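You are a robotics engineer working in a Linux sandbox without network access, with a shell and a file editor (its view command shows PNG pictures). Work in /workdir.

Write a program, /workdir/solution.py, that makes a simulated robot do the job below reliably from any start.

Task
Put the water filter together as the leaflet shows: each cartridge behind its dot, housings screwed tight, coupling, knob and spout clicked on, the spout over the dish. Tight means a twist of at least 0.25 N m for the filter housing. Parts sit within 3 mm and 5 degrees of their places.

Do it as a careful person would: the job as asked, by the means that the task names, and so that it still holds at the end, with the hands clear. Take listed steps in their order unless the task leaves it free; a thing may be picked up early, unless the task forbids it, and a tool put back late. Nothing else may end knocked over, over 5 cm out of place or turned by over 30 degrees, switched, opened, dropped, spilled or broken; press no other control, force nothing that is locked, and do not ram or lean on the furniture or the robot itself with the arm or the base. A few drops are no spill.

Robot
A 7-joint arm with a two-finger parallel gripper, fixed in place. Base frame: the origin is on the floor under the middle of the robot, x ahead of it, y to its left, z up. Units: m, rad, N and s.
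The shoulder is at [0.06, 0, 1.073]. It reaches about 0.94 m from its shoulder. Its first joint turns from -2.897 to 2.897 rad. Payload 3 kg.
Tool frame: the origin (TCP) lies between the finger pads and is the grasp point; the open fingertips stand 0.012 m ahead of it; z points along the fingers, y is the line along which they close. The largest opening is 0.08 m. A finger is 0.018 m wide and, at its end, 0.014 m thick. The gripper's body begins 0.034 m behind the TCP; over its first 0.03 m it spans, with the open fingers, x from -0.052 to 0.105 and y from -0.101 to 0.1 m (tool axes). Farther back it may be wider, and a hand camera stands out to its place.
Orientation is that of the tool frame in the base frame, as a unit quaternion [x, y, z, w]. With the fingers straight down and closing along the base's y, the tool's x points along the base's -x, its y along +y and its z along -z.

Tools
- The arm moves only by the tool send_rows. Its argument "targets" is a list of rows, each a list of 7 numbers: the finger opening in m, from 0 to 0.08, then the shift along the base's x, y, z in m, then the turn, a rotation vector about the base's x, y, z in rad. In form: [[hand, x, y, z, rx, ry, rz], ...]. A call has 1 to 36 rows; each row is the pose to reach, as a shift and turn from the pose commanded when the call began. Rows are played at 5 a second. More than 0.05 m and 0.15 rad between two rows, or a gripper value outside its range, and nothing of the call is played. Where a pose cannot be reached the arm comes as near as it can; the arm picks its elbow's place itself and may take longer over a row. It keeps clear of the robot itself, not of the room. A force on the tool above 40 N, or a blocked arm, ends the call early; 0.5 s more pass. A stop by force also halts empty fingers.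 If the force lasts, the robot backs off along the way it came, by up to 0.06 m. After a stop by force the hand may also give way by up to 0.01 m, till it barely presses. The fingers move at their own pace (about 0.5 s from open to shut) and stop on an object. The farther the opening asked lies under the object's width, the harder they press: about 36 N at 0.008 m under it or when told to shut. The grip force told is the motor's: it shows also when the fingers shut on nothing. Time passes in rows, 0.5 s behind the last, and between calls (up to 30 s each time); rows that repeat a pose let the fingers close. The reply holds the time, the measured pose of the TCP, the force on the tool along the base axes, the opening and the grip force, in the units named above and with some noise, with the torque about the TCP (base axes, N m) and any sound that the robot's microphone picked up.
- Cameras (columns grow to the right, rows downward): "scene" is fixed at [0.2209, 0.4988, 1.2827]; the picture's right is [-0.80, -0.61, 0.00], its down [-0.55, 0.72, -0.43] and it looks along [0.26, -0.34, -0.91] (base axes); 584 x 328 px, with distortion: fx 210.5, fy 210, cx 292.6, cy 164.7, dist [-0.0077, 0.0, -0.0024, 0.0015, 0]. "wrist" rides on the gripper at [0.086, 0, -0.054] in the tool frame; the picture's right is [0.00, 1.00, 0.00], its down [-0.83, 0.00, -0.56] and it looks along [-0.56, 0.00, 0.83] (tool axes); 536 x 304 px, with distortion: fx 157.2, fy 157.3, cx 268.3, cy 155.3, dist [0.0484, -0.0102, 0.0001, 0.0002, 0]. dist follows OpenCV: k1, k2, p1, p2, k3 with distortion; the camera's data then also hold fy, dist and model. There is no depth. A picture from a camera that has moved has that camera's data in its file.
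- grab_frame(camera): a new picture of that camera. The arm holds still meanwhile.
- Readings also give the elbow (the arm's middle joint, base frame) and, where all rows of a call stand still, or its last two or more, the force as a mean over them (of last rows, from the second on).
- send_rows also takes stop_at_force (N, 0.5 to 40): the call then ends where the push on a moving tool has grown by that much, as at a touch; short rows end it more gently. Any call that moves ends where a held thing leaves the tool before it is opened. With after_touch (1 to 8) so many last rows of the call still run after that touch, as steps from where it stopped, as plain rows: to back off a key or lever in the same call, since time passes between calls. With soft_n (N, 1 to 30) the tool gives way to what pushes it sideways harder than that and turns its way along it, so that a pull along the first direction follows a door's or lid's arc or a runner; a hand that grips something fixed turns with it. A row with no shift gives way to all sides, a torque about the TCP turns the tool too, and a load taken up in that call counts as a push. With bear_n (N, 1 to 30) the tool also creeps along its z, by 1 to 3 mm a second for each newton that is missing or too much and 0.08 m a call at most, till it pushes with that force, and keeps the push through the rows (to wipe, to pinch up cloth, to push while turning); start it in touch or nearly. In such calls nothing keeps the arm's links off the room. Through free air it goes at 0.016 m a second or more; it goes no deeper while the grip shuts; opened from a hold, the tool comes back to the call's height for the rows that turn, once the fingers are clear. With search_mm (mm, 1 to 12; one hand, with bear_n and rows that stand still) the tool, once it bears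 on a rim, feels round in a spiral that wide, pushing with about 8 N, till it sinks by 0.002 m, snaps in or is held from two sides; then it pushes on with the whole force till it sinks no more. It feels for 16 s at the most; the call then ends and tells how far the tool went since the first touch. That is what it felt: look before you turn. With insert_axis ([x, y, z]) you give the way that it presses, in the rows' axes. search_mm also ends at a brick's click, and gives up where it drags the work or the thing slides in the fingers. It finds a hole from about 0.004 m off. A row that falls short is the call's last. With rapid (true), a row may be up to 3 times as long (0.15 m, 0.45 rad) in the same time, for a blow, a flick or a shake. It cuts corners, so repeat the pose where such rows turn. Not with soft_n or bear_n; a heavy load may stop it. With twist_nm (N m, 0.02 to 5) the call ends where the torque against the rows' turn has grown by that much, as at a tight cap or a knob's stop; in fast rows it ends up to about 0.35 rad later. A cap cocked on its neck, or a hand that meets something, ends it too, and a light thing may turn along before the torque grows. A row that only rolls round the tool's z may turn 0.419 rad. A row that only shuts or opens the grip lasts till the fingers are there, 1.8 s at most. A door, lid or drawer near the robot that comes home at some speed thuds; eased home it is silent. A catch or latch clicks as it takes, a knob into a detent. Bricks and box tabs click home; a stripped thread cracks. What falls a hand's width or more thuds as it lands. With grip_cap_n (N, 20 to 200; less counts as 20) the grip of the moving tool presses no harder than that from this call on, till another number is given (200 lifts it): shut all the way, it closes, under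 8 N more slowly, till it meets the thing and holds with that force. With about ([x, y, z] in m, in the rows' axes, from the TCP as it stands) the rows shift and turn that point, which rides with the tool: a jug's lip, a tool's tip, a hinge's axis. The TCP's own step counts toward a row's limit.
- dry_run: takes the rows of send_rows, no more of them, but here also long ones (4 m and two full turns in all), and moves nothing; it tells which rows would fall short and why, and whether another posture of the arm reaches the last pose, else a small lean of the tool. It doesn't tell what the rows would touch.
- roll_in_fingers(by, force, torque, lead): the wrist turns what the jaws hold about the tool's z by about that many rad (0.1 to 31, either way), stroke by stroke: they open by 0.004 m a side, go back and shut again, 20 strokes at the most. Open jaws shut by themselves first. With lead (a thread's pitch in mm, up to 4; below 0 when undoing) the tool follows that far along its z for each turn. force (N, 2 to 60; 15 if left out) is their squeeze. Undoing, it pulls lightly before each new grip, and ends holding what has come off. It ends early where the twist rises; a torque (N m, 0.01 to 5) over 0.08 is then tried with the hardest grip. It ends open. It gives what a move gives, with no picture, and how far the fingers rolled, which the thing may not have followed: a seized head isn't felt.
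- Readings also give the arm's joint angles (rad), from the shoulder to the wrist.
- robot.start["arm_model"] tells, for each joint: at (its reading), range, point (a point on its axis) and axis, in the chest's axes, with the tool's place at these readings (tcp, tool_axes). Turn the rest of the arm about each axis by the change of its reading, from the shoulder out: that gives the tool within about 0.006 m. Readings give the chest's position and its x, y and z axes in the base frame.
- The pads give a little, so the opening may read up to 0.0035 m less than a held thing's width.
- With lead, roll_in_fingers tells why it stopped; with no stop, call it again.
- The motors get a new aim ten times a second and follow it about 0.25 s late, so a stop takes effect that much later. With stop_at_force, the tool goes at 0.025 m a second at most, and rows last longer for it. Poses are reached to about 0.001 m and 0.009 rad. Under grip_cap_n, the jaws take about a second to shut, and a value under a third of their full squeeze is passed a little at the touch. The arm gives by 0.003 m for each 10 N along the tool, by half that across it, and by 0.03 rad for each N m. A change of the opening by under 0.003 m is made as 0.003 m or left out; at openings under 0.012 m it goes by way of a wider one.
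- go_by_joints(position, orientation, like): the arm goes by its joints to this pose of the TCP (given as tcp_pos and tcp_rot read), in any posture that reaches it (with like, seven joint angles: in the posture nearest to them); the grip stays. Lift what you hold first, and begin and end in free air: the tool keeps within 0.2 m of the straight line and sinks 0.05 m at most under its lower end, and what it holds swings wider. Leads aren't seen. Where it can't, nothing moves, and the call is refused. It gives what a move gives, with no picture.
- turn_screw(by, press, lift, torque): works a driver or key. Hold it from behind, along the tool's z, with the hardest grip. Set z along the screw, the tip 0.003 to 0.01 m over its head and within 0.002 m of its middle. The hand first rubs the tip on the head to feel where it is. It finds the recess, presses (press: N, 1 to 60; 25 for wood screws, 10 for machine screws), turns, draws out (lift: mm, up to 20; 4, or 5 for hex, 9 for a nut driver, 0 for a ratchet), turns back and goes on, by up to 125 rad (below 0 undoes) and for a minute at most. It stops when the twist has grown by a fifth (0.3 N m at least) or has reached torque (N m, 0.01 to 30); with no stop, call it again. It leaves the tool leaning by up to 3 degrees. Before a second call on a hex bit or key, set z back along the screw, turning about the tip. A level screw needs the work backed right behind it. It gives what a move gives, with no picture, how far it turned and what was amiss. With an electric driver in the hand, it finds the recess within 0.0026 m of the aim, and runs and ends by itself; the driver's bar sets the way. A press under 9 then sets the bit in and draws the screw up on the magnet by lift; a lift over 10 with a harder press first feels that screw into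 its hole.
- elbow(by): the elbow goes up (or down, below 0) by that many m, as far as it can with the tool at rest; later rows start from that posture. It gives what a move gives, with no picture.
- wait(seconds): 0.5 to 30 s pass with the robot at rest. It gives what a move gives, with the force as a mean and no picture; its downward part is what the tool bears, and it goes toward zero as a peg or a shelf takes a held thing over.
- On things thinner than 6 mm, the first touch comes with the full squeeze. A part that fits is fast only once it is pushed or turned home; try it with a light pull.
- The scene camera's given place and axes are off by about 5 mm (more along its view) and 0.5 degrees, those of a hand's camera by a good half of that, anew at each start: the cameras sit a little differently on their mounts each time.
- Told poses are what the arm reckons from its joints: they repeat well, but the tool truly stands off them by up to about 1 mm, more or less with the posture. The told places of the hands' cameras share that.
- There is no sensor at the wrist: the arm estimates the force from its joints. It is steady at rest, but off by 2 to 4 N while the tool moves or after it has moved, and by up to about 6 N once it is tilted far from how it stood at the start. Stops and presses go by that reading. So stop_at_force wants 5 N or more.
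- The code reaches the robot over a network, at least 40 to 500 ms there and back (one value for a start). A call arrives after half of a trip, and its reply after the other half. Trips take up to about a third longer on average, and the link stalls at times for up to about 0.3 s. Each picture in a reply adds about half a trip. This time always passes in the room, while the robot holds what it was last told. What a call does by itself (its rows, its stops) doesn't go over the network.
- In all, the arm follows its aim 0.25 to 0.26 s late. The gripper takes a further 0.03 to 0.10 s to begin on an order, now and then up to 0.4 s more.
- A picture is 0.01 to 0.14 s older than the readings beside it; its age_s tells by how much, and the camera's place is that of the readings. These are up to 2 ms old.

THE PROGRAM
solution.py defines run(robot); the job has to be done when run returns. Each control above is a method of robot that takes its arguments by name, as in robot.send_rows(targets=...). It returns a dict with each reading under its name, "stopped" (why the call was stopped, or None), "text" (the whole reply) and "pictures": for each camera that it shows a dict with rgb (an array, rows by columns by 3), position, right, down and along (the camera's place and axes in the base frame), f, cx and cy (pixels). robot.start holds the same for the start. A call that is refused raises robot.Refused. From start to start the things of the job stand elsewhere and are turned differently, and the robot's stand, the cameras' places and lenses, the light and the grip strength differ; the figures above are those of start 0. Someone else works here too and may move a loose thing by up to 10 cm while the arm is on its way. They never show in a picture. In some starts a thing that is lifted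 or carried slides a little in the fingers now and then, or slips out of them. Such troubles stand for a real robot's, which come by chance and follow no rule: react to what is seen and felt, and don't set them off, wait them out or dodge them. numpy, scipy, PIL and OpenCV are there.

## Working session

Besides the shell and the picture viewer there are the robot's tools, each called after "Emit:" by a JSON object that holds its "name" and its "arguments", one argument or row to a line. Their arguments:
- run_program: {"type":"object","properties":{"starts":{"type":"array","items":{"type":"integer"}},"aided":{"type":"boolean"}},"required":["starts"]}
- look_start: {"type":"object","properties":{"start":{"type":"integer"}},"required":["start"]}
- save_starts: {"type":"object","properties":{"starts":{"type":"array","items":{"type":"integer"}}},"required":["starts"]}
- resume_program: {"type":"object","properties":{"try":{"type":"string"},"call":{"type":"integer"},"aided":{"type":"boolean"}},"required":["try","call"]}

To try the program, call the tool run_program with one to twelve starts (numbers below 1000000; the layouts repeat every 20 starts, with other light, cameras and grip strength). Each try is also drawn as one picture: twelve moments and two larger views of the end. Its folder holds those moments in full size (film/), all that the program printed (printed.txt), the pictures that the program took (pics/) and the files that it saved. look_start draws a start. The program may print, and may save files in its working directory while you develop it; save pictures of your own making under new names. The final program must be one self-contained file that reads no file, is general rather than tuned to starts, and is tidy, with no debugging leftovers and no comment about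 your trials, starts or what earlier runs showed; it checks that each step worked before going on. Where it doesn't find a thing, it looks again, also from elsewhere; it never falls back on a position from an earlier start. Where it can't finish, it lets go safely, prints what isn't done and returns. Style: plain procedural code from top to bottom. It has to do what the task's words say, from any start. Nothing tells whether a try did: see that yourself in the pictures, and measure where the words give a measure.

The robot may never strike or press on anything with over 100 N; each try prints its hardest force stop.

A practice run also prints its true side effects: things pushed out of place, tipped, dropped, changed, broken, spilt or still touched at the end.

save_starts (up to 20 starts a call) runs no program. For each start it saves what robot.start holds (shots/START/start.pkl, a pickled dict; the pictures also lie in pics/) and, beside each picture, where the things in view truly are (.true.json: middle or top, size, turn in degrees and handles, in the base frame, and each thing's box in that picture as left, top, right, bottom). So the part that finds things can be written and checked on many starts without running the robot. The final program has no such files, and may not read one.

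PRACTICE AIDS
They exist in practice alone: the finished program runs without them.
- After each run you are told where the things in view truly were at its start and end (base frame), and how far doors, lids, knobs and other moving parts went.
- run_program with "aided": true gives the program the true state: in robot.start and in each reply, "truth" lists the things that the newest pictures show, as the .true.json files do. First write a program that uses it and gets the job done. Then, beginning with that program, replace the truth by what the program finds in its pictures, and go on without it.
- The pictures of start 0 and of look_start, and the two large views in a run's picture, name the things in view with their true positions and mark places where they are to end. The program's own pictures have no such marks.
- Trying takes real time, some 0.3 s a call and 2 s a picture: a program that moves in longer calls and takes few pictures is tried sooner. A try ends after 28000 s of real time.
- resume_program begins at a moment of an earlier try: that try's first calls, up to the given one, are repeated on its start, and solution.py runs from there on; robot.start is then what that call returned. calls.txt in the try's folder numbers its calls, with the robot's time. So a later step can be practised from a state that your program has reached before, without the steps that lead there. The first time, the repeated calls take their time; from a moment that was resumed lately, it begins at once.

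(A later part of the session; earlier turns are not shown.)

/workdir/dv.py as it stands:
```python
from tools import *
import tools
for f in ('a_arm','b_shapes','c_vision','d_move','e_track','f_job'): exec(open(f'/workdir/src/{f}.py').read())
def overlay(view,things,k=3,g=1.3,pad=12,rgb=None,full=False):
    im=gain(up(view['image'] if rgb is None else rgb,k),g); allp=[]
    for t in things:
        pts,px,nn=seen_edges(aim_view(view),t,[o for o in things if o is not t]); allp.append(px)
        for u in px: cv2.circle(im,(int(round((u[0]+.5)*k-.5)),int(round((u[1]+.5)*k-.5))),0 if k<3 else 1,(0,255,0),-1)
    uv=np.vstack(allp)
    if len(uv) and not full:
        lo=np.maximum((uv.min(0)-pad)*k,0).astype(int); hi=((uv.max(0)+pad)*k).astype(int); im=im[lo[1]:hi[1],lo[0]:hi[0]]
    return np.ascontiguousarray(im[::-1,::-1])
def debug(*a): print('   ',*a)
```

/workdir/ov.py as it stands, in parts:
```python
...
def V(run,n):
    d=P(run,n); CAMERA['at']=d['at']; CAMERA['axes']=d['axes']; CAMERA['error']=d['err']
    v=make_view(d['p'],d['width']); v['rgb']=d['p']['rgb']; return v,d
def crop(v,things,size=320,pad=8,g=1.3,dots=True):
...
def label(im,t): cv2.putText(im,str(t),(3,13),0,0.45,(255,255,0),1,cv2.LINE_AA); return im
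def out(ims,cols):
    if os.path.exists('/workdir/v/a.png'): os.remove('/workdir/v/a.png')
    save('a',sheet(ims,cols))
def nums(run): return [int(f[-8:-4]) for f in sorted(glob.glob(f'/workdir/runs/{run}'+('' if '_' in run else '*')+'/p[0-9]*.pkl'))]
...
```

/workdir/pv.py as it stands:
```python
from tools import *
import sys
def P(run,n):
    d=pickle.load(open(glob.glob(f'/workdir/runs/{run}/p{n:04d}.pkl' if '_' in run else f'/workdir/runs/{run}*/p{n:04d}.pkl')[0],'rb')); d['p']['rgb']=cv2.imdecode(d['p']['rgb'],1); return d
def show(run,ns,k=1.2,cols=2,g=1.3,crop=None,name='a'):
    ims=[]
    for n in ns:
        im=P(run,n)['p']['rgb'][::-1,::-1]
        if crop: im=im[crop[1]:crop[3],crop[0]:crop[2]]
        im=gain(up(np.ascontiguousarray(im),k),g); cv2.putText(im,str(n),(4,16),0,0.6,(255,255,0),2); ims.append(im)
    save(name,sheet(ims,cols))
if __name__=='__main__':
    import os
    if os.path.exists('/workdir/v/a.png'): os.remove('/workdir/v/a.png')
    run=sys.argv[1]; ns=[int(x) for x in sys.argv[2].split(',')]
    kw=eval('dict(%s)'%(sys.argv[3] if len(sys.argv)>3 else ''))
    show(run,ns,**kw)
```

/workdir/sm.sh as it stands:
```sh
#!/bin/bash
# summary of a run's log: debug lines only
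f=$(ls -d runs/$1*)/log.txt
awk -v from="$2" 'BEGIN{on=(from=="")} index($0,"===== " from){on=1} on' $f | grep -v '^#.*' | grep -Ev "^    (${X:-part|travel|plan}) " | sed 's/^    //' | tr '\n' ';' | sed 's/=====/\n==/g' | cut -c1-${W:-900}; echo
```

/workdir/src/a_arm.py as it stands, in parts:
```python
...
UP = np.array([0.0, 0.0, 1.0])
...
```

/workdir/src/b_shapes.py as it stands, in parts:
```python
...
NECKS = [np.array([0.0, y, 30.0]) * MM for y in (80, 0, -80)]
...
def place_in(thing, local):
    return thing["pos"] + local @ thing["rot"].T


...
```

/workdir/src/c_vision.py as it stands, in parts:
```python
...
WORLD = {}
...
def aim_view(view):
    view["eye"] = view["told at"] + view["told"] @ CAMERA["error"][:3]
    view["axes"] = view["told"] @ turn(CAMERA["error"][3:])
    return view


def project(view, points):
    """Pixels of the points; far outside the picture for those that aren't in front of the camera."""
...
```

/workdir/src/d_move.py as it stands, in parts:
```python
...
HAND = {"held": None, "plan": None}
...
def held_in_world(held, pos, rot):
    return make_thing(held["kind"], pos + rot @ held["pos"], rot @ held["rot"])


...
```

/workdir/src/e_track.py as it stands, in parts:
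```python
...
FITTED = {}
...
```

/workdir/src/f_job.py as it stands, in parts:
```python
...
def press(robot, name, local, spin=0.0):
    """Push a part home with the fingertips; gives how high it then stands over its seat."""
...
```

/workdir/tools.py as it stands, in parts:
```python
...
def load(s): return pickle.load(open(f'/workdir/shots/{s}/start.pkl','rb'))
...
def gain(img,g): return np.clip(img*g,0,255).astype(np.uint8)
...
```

```bash
cd /workdir && cat > cv.py <<'E'
from ov import *
def spot(v,p,half,size=300,g=1.6):
    c=project(aim_view(v),p); h=half*v['focal'][0]/((p-v['eye'])@v['axes'])[2]; k=size/(2*h)
    M=np.array([[-k,0,size/2+k*c[0]],[0,-k,size/2+k*c[1]]])
    return gain(cv2.warpAffine(v['rgb'],M,(size,size),flags=cv2.INTER_CUBIC),g)
def after(run,word,k=0,nth=0):
    """number of the look before (k=0) or k looks after the nth log line with word"""
    L=open(glob.glob(f'/workdir/runs/{run}/log.txt')[0]).read().split('\n'); i=[j for j,l in enumerate(L) if word in l][nth]
    ns=[(j,int(l.split()[0][1:])) for j,l in enumerate(L) if l.endswith(' look')]
    return ns[max(a for a,(j,n) in enumerate(ns) if j<i)+k][1]
def setw(d): WORLD.clear(); WORLD.update(d['world']); FITTED.clear(); FITTED.update(d['fitted']); HAND['held']=d['held']
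def tru(d,word,p=None): return [(t['centre'],t['tilt']) for t in d['truth'] or [] if word in t['name'] and (p is None or np.linalg.norm((t['centre']-p)[:2])<0.04)]
E
python - <<'E'
from cv import *
ims=[]
for run,k,c in (('026_start0',0,'sediment'),('026_start3',1,'carbon'),('026_start7',2,'ceramic'),('026_start14',1,'carbon')):
    for n in (after(run,'seal gap'),after(run,'over seat seal'),after(run,'over seat seal',2),after(run,'  gap')):
        v,d=V(run,n); p=place_in(d['world']['base'],NECKS[k]+0.012*UP); print(run,n,np.round(p,4),tru(d,'seal',p),tru(d,c,p))
        ims.append(label(spot(v,p,0.04,340),f'{run[-2:]} {n}'))
out(ims,4)
E
```

```text
026_start0 58 [0.4891 0.2385 0.762 ] [([0.49, 0.236, 0.778], 3)] []
026_start0 65 [0.489  0.2386 0.762 ] [([0.49, 0.238, 0.763], 24)] []
026_start0 70 [0.489  0.2388 0.762 ] [([0.49, 0.238, 0.763], 24)] []
026_start0 112 [0.4893 0.2388 0.762 ] [([0.49, 0.238, 0.763], 24)] [([0.489, 0.237, 0.823], 0)]
026_start3 57 [0.4056 0.4964 0.762 ] [([0.407, 0.497, 0.779], 0)] []
026_start3 64 [0.4056 0.4966 0.762 ] [([0.408, 0.497, 0.763], 24)] []
026_start3 69 [0.4054 0.4963 0.762 ] [([0.408, 0.497, 0.763], 24)] []
026_start3 111 [0.4056 0.496  0.762 ] [([0.408, 0.497, 0.763], 24)] [([0.406, 0.497, 0.823], 0)]
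026_start7 58 [0.4317 0.1739 0.762 ] [([0.432, 0.174, 0.779], 0)] []
026_start7 65 [0.4321 0.1741 0.762 ] [([0.432, 0.172, 0.763], 23)] []
026_start7 70 [0.4321 0.1743 0.762 ] [([0.432, 0.172, 0.763], 23)] []
026_start7 112 [0.4321 0.174  0.762 ] [([0.432, 0.172, 0.763], 23)] [([0.43, 0.174, 0.823], 1)]
026_start14 59 [0.5787 0.1536 0.762 ] [([0.58, 0.154, 0.78], 0)] []
026_start14 66 [0.5784 0.1541 0.762 ] [([0.58, 0.153, 0.762], 22)] []
026_start14 71 [0.5785 0.1539 0.762 ] [([0.58, 0.153, 0.762], 22)] []
026_start14 113 [0.5789 0.1539 0.762 ] [([0.58, 0.153, 0.762], 22)] [([0.579, 0.153, 0.823], 0)]
```

View /workdir/v/a.png

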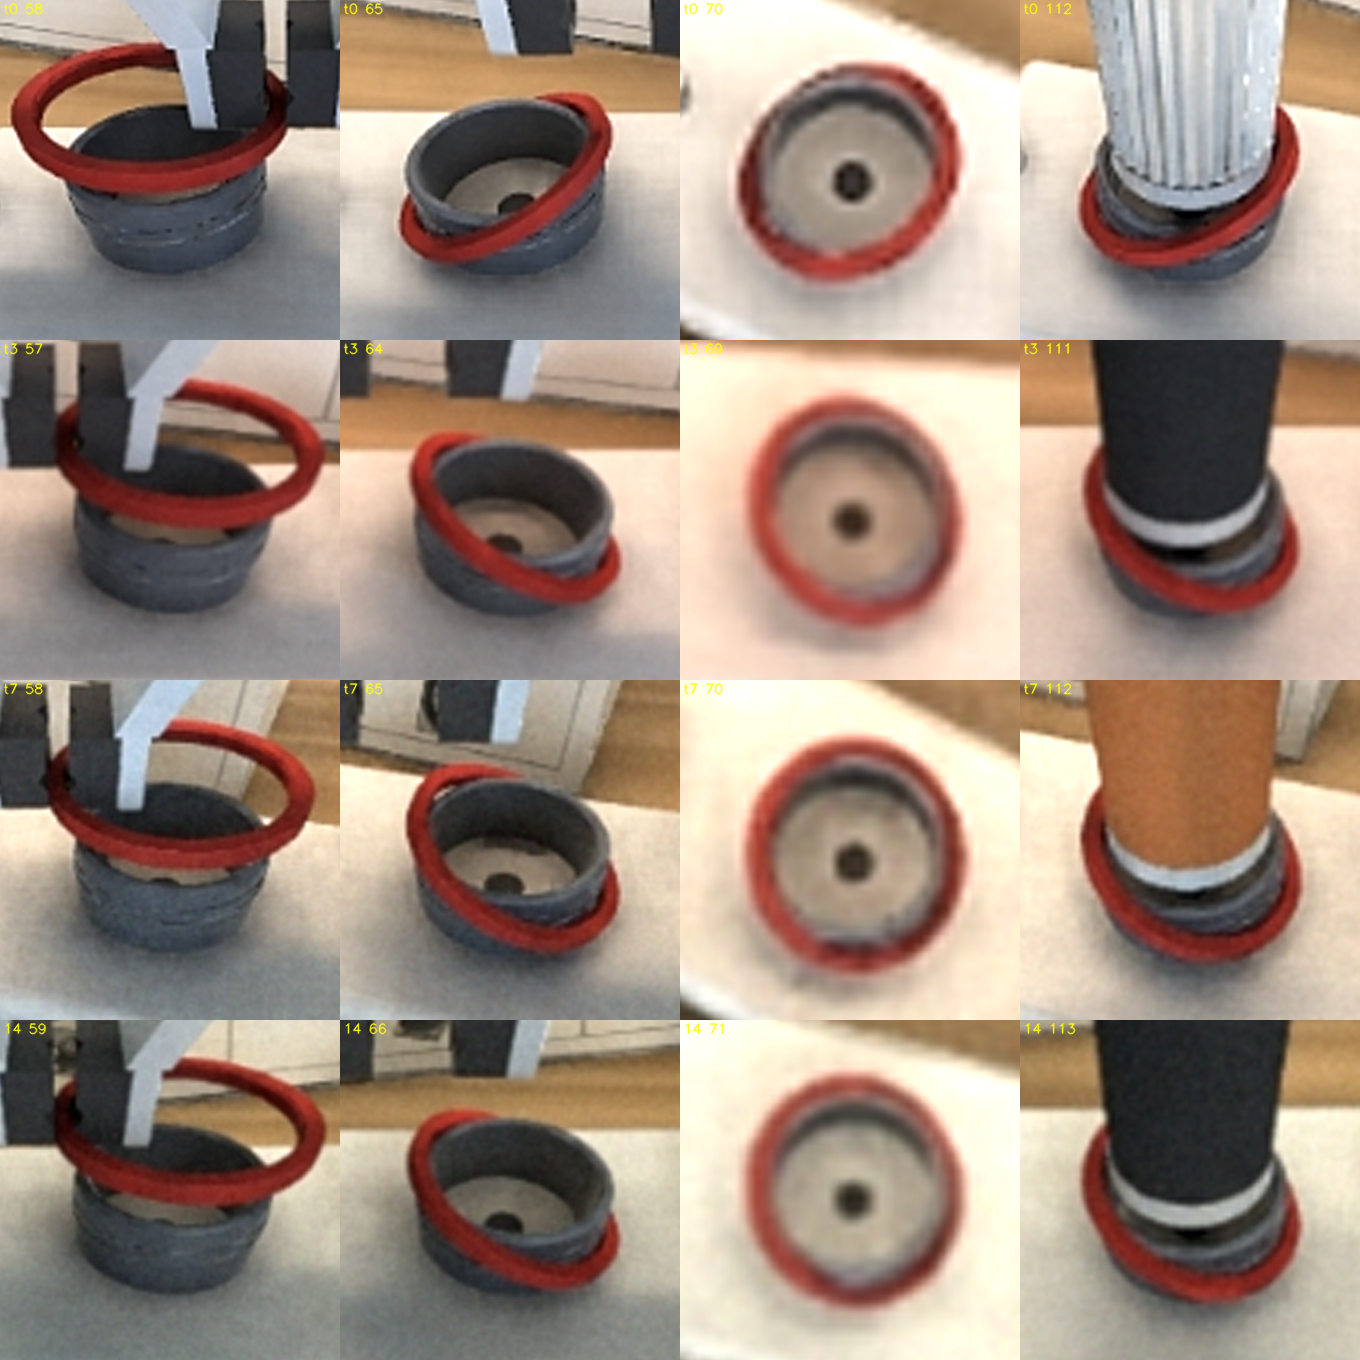

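```bash
cd /workdir
python - <<'E'
from cv import *
import os
print(sorted(os.listdir('runs/026_start11/film')))
f=sorted(glob.glob('runs/026_start11/film/*'))
ims=[cv2.imread(x)[...,::-1] for x in (f[2],f[-1],sorted(glob.glob('runs/026_start3/film/*'))[-1],'shots/11/pics/000_scene.png')]
print([i.shape for i in ims])
out([cv2.resize(i,(720,int(720*i.shape[0]/i.shape[1]))) for i in ims],2)
E
```

```text
['00_0s.png', '01_25s.png', '02_50s.png', '03_70s.png', '04_100s.png', '05_127s.png', '06_160s.png', '07_202s.png', '08_253s.png', '09_303s.png', '10_376s.png', '11_448s.png']
[(400, 640, 3), (400, 640, 3), (400, 640, 3), (328, 584, 3)]
```

View /workdir/v/a.png

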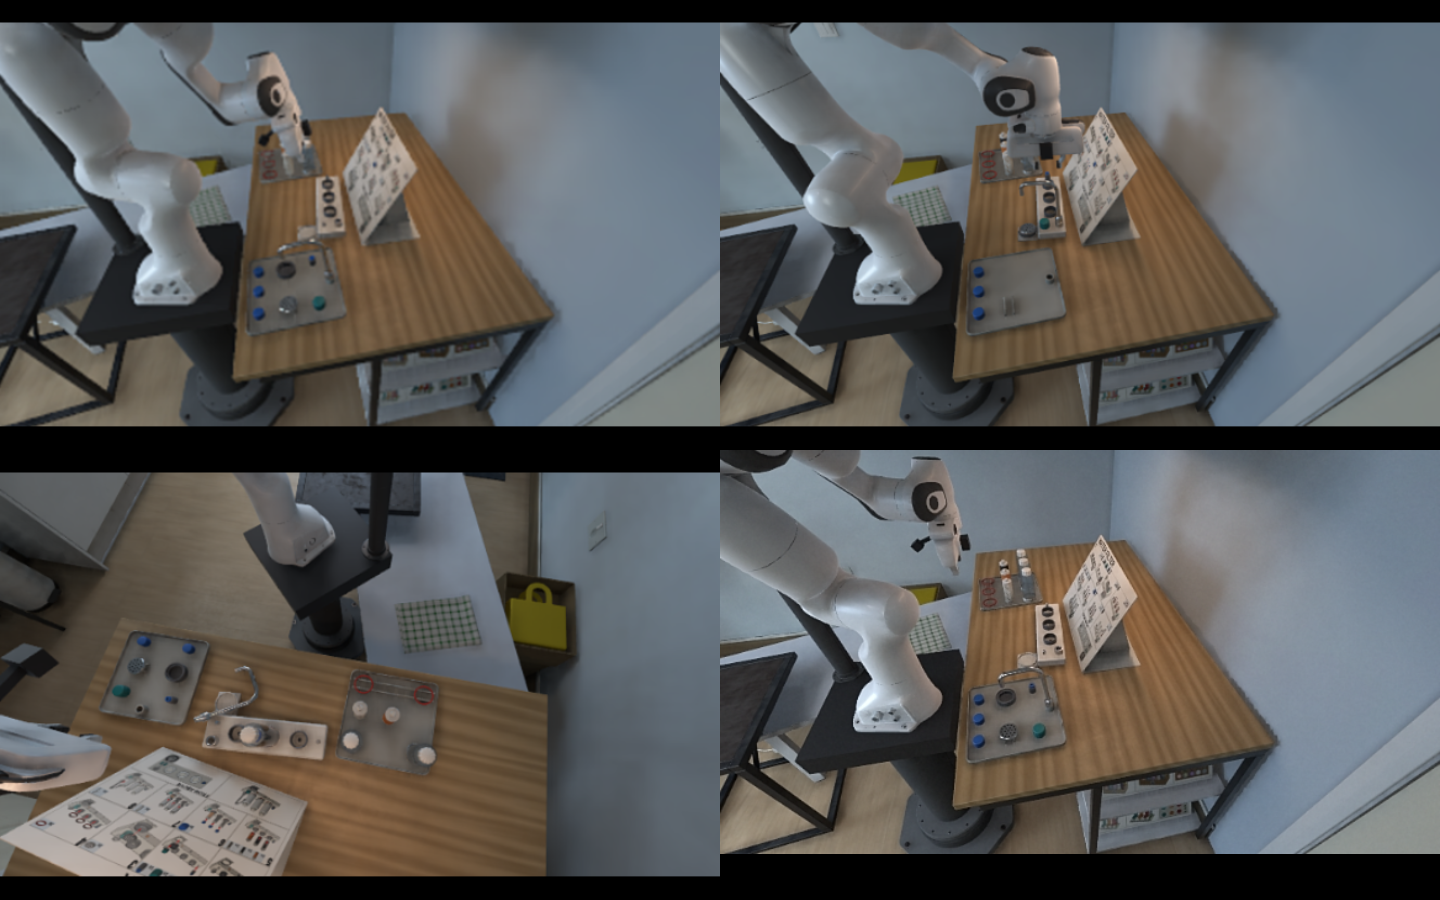

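```bash
cd /workdir && python - <<'E'
from cv import *
for s in range(20):
    p=load(s)['pictures']['scene']; print(s,np.round(p['position'],2).tolist(),np.round(p['along'],1).tolist(),end=' | ')
im=cv2.imread('runs/026_start11/film.png')[...,::-1]; print(im.shape)
h=im.shape[0]; out([im[int(h*0.58):]],1)
E
grep -A4 -m1 "===== dish" runs/026_start11/log.txt | tail -1 | cut -c150-600; grep -B12 -m1 "===== dish" runs/026_start11/log.txt | grep go_by | cut -c1-200;  grep -A22 -m1 "TROUBLE" runs/026_start11/log.txt | grep -v "part " | cut -c1-170
```

```text
0 [0.22, 0.5, 1.28] [0.3, -0.3, -0.9] | 1 [0.05, 0.5, 1.44] [0.0, -0.4, -0.9] | 2 [0.4, -0.65, 1.44] [0.3, 0.7, -0.7] | 3 [0.22, 0.65, 1.44] [-0.1, -0.2, -1.0] | 4 [0.4, -0.65, 1.44] [0.4, 0.8, -0.5] | 5 [0.22, 0.5, 1.28] [0.3, -0.3, -0.9] | 6 [0.05, 0.5, 1.44] [0.4, -0.5, -0.8] | 7 [0.22, 0.65, 1.44] [0.5, -0.2, -0.8] | 8 [0.4, 0.5, 1.28] [-0.3, -0.2, -0.9] | 9 [0.05, 0.65, 1.28] [0.5, -0.3, -0.8] | 10 [0.4, 0.5, 1.44] [-0.2, -0.4, -0.9] | 11 [0.4, -0.65, 1.44] [0.1, 0.7, -0.7] | 12 [0.05, 0.5, 1.28] [0.4, -0.6, -0.7] | 13 [0.22, 0.5, 1.44] [0.1, -0.3, -0.9] | 14 [0.4, -0.5, 1.28] [0.3, 0.7, -0.7] | 15 [0.4, 0.65, 1.28] [0.2, -0.6, -0.8] | 16 [0.22, 0.65, 1.44] [0.2, -0.5, -0.8] | 17 [0.05, 0.65, 1.44] [0.6, -0.3, -0.8] | 18 [0.05, 0.5, 1.44] [0.4, -0.3, -0.8] | 19 [0.05, 0.5, 1.28] [0.5, -0.2, -0.8] | (1000, 1280, 3)
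mething, up to 51 N | hardest press of base, trunk or arm so far: 41 N | stops so far: 1 | stopped: the arm was blocked (hand on something outside); the commanded pose is now the measured one
#37 go_by  t70 p[0.3688, -0.0772, 0.9796] F[1.4, -0.4, 0.6] T[-0.05, 0.17, -0.04] w0.08 q[-0.2, -0.5, -0.0, 2.8, -0.0, 0.9, -0.1] 
    TROUBLE the arm stopped: the arm was blocked (hand on something outside); the commanded pose is now the measured one
#42 look
    ===== dish
    plan 7.84 [0.13, 0.0, 0.0] [1.4, 0.7, -0.8, 2.9, 1.8, 0.3, 0.6]
    travel 0 1
#43 go_by  t88 p[0.4389, -0.0188, 0.9496] F[0.4, 0.0, 1.5] T[0.0, 0.01, -0.11] w0.08 q[2.0, 0.8, -1.9, 2.7, 0.7, 0.9, 1.1] hardest press of base, trunk or arm so far: 41 
#44 send_  t89 p[0.4389, -0.0188, 0.9493] F[0.0, -0.2, 1.5] T[0.03, -0.02, -0.1] w0.08 q hardest press of base, trunk or arm so far: 41 N | stops so far: 1
#45 send_  t90 p[0.4396, -0.0189, 0.9495] F[0.0, 0.4, 1.3] T[-0.06, -0.05, -0.05] w0.076 q mean force: [-0.02, 0.23, 1.26] | hardest press of base, trunk or arm so far: 4
#46 look
#47 send_  t94 p[0.4386, -0.02, 0.7765] F[0.9, -0.1, 2.6] T[-0.06, 0.07, 0.05] w0.076 q hardest press of base, trunk or arm so far: 41 N | stops so far: 1
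#48 send_  t97 p[0.3092, -0.019, 0.7774] F[0.7, -1.7, 1.5] T[0.11, 0.06, -0.02] w0.076 q mean force: [0.25, -1.58, 1.38] | hardest press of base, trunk or arm so far: 41 
#49 look
#50 send_  t99 p[0.3089, -0.02, 0.7741] F[0.6, -1.9, 1.8] T[0.13, -0.02, 0.06] w0.076 q hardest press of base, trunk or arm so far: 41 N | stops so far: 1
#51 send_  t100 p[0.309, -0.02, 0.7709] F[0.3, -1.6, 2.4] T[0.08, 0.09, 0.02] w0.076 q hardest press of base, trunk or arm so far: 41 N | stops so far: 1
#52 send_ {'stop_at_force': 10} t102 p[0.3092, -0.0197, 0.7469] F[0.0, -0.7, 2.1] T[-0.01, 0.03, 0.04] w0.076 q mean force: [-0.03, -0.46, 1.77] | hardest press of base, 
```

View /workdir/v/a.png

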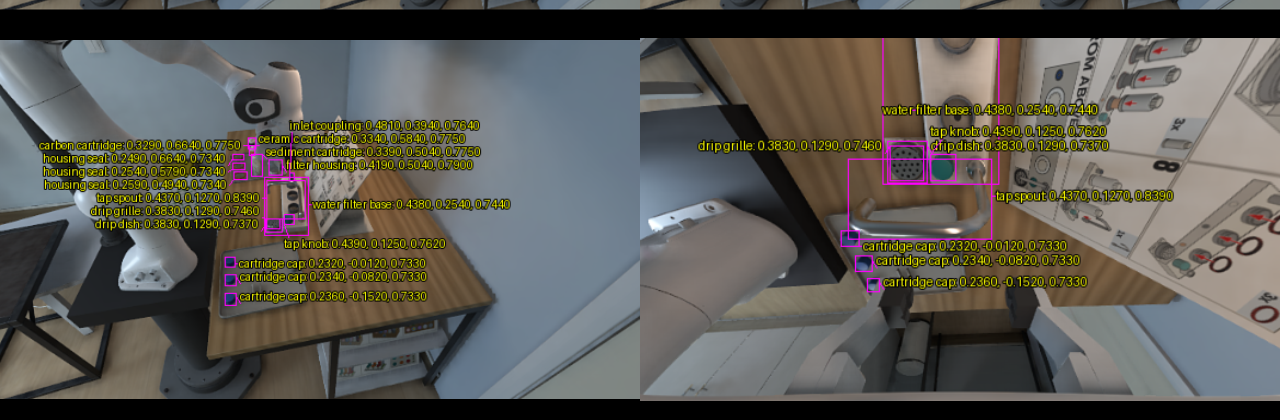

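```bash
cd /workdir && python - <<'E'
from cv import *
ims=[]
for run in ('026_start3','026_start14'):
    ns=[n for n in nums(run) if P(run,n)['held'] and P(run,n)['held']['kind']=='spout']
    print(run,ns,[P(run,n)['width'] for n in ns])
    for n in ns[:2]+ns[-1:]:
        v,d=V(run,n); h=held_in_world(d['held'],v['tcp'],v['tool'])
        im=overlay(v,[h],k=3,rgb=v['rgb'],full=True,g=1.5)
        ims.append(label(np.ascontiguousarray(im[:760,560:1040]),n))
out(ims,3)
E
grep -A1 "over seat housing" runs/026_start7/log.txt; grep -A28 -m1 "===== spout" runs/026_start3/log.txt | grep -v "travel\|#" | tr '\n' ';'
```

```text
026_start3 [240, 246, 250, 252, 256] [0.0112, 0.0118, 0.0118, 0.0118, 0.0118]
026_start14 [319, 325, 327, 331] [0.0116, 0.012, 0.012, 0.012]
    over seat housing 1 [0.4, -0.0, 2.7] 0.36 0.42
    TROUBLE the housing 1 doesn't sit in its place
    ===== spout;    plan 0.17 [0.0, 0.0, 0.0] [-0.1, 0.6, 0.4, 1.9, -0.3, 0.7, -3.4];    part spout [-3.0, 0.4] 0.51;    part dish [1.2, 1.7] 0.62;    part grille [-1.3, -0.4] 0.34;    part knob [1.5, 0.8] 0.65;    part coupling [-0.1, -0.2] 0.65;    part cap 1 [-0.5, -0.4] 0.55;    part spout [-4.8, -5.1] 0.55;    grip [0.3, -1.0, -0.0] [0.001, -0.003, -0.0] 0.34 0.29 ;    plan 0 [0.0, 0.0, 0.0] [0.7, 0.5, -0.0, 1.9, -0.0, 0.8, -3.3];
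```

View /workdir/v/a.png

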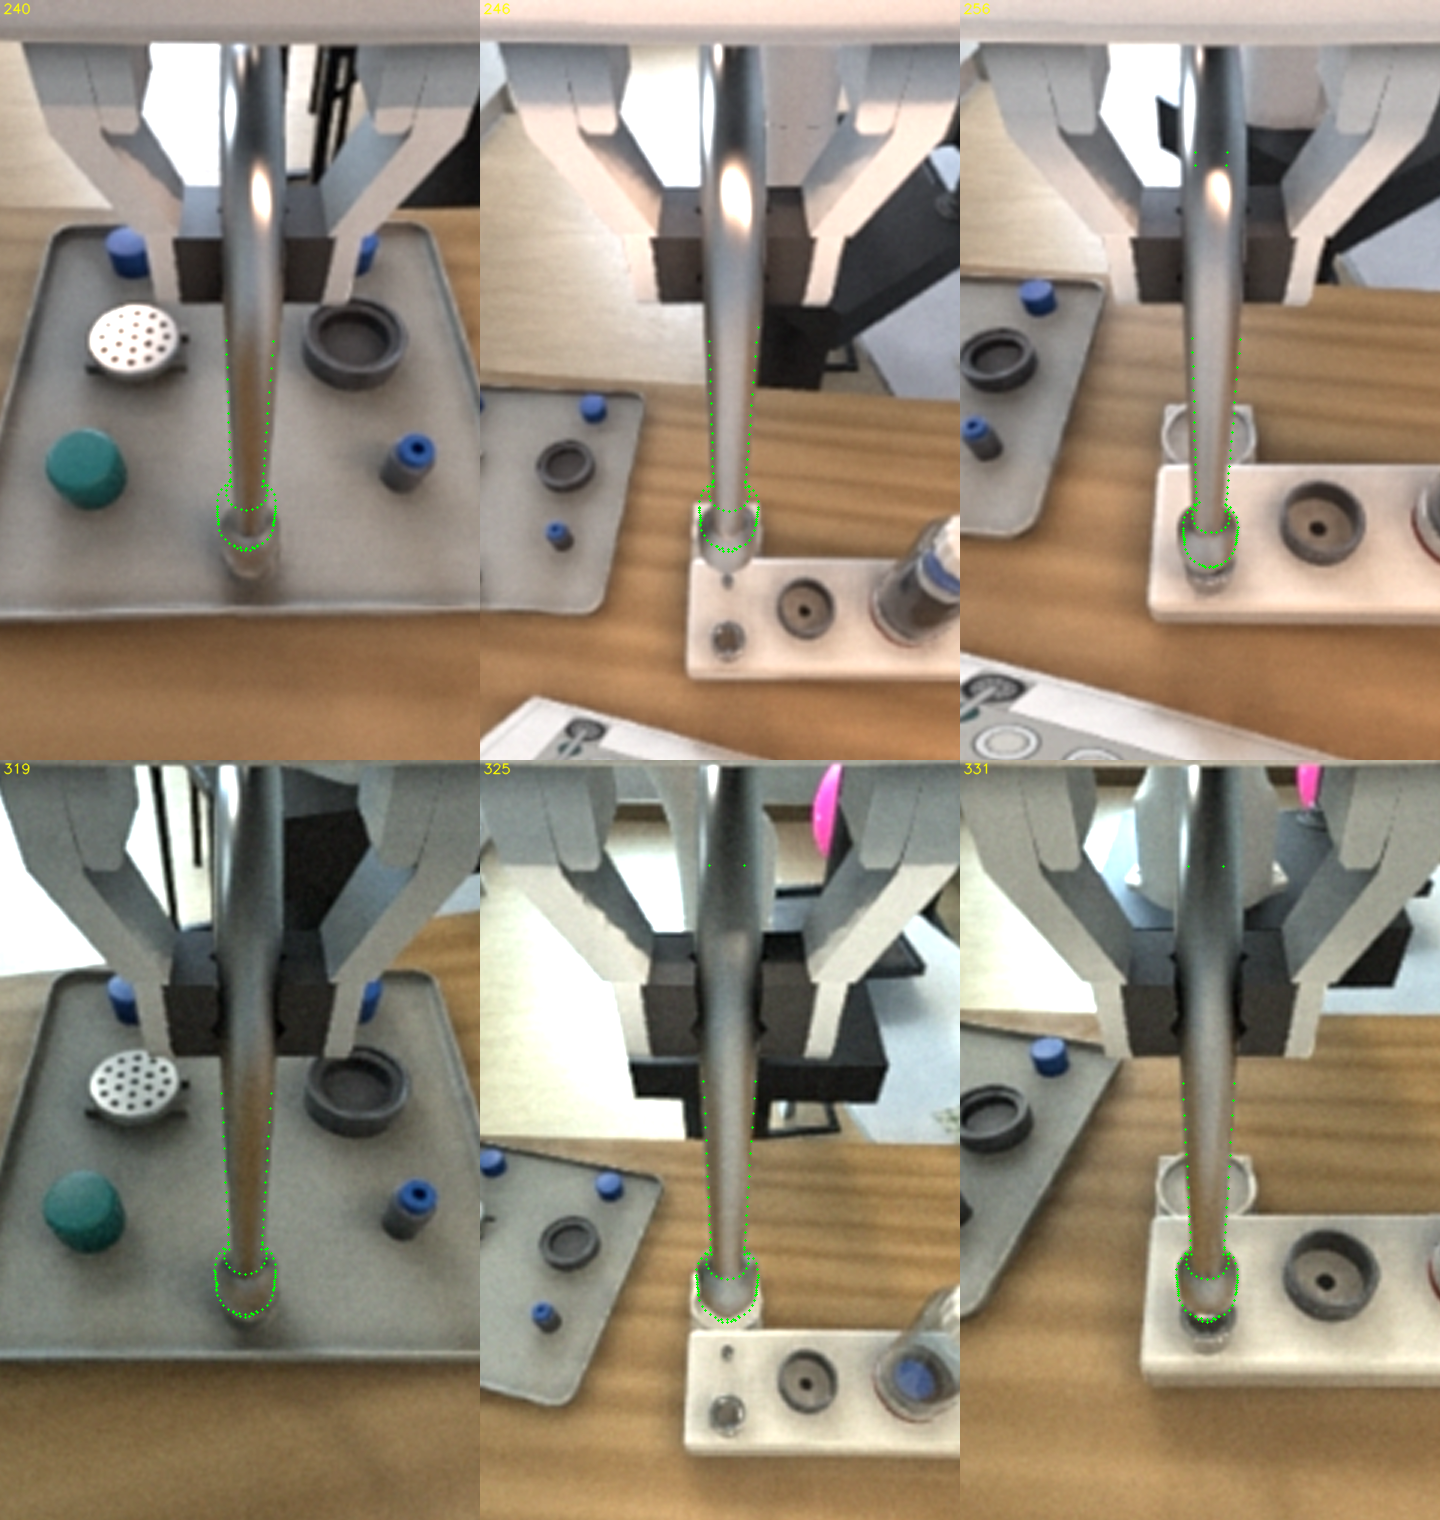

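```bash
cd /workdir && python - <<'E'
from cv import *
run='026_start9'; ims=[]
ns=[n for n in nums(run) if P(run,n)['held'] and P(run,n)['held']['name']=='seal 1']
print(ns,[P(run,n)['width'] for n in ns])
for n in ns[:3]:
    v,d=V(run,n); h=held_in_world(d['held'],v['tcp'],v['tool']); ims.append(label(crop(v,[h],size=360,g=1.5),n))
for j in range(5):
    n=after(run,'over seat seal',0,j); v,d=V(run,n); k=int(np.argmin([np.linalg.norm((place_in(d['world']['base'],q)-v['tcp'])[:2]) for q in NECKS])); p=place_in(d['world']['base'],NECKS[k]+0.012*UP); print(n,np.round(p,4),tru(d,'seal',p))
    ims.append(label(spot(v,p,0.04,360),n))
out(ims,4)
E
X="part|travel|plan|base|SEARCHED" ./sm.sh 026_start9 "seal 2" | grep -v found | head -3| cut -c1-600
```

```text
[50, 56, 58, 62] [0.0044, 0.0044, 0.0044, 0.0044]
69 [0.6316 0.3818 0.762 ] [([0.629, 0.383, 0.762], 23)]
85 [0.6316 0.3817 0.762 ] [([0.629, 0.382, 0.763], 23)]
104 [0.6316 0.3816 0.762 ] [([0.629, 0.383, 0.763], 23)]
162 [0.6147 0.3038 0.762 ] [([0.612, 0.305, 0.763], 23)]
183 [0.6148 0.3036 0.762 ] [([0.613, 0.304, 0.762], 19)]

== seal 2;grip [-1.3, -0.0, 0.2] [0.0, -0.0, 0.0] 0.38 0.28 T[-0.0,1.4,-1.5]0;held [-4.6, -0.1, 3.8] [-0.0, 0.067, 0.0] 0.34 0.34 0.5 T[4.4,1.5,-5.0]0;held [-0.0, -0.0, -0.0] [0.0, 0.0, 0.0] 0.74 0.44 0.47 T[4.7,1.8,-5.0]0;miss [-3.6, 0.2, -23.8] [0.002, -0.059, 0.0];held [-0.0, -0.0, -0.0] [0.0, -0.0, 0.0] 0.74 0.45 0.46 T[4.5,1.9,-5.3]4;miss [0.0, 0.4, -26.8] [-0.003, 0.007, 0.0];seal gap 16.99;over seat seal 2 [0.0, 0.0, 2.0] 0.41 0.52;pressed seal 2 7.5;over seat seal 2 [-0.0, 0.1, 5.1] 0.61 0.69;pressed seal 2 -1;over seat seal 2 [-0.0, 0.0, 9.4] 0.3 0.26;TROUBLE the seal 2 doesn't sit in
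== seal 3;grip [-0.4, 0.3, 0.1] [0.0, -0.0, -0.0] 0.27 0.29 T[-2.1,1.1,-0.8]1;held [-5.1, 0.1, 3.7] [-0.0, 0.058, 0.0] 0.34 0.31 0.48 T[3.8,1.5,-4.0]1;held [-0.0, 0.1, -0.1] [0.0, -0.0, -0.0] 0.79 0.46 0.46 T[3.0,0.6,-3.9]1;miss [-4.2, 1.0, -23.6] [-0.012, -0.055, 0.0];held [0.0, 0.1, 0.0] [-0.0, -0.0, 0.0] 0.76 0.47 0.46 T[3.1,1.0,-4.2]4;miss [-0.6, -0.4, -26.5] [0.003, 0.001, -0.0];seal gap 16.63;over seat seal 3 [0.0, -0.0, 2.3] 0.5 0.57;pressed seal 3 8.9;over seat seal 3 [0.0, 0.1, 4.6] 0.52 0.67;pressed seal 3 -0.3;over seat seal 3 [-0.0, 0.0, 9.3] 0.25 0.32;TROUBLE the seal 3 doesn't si
```

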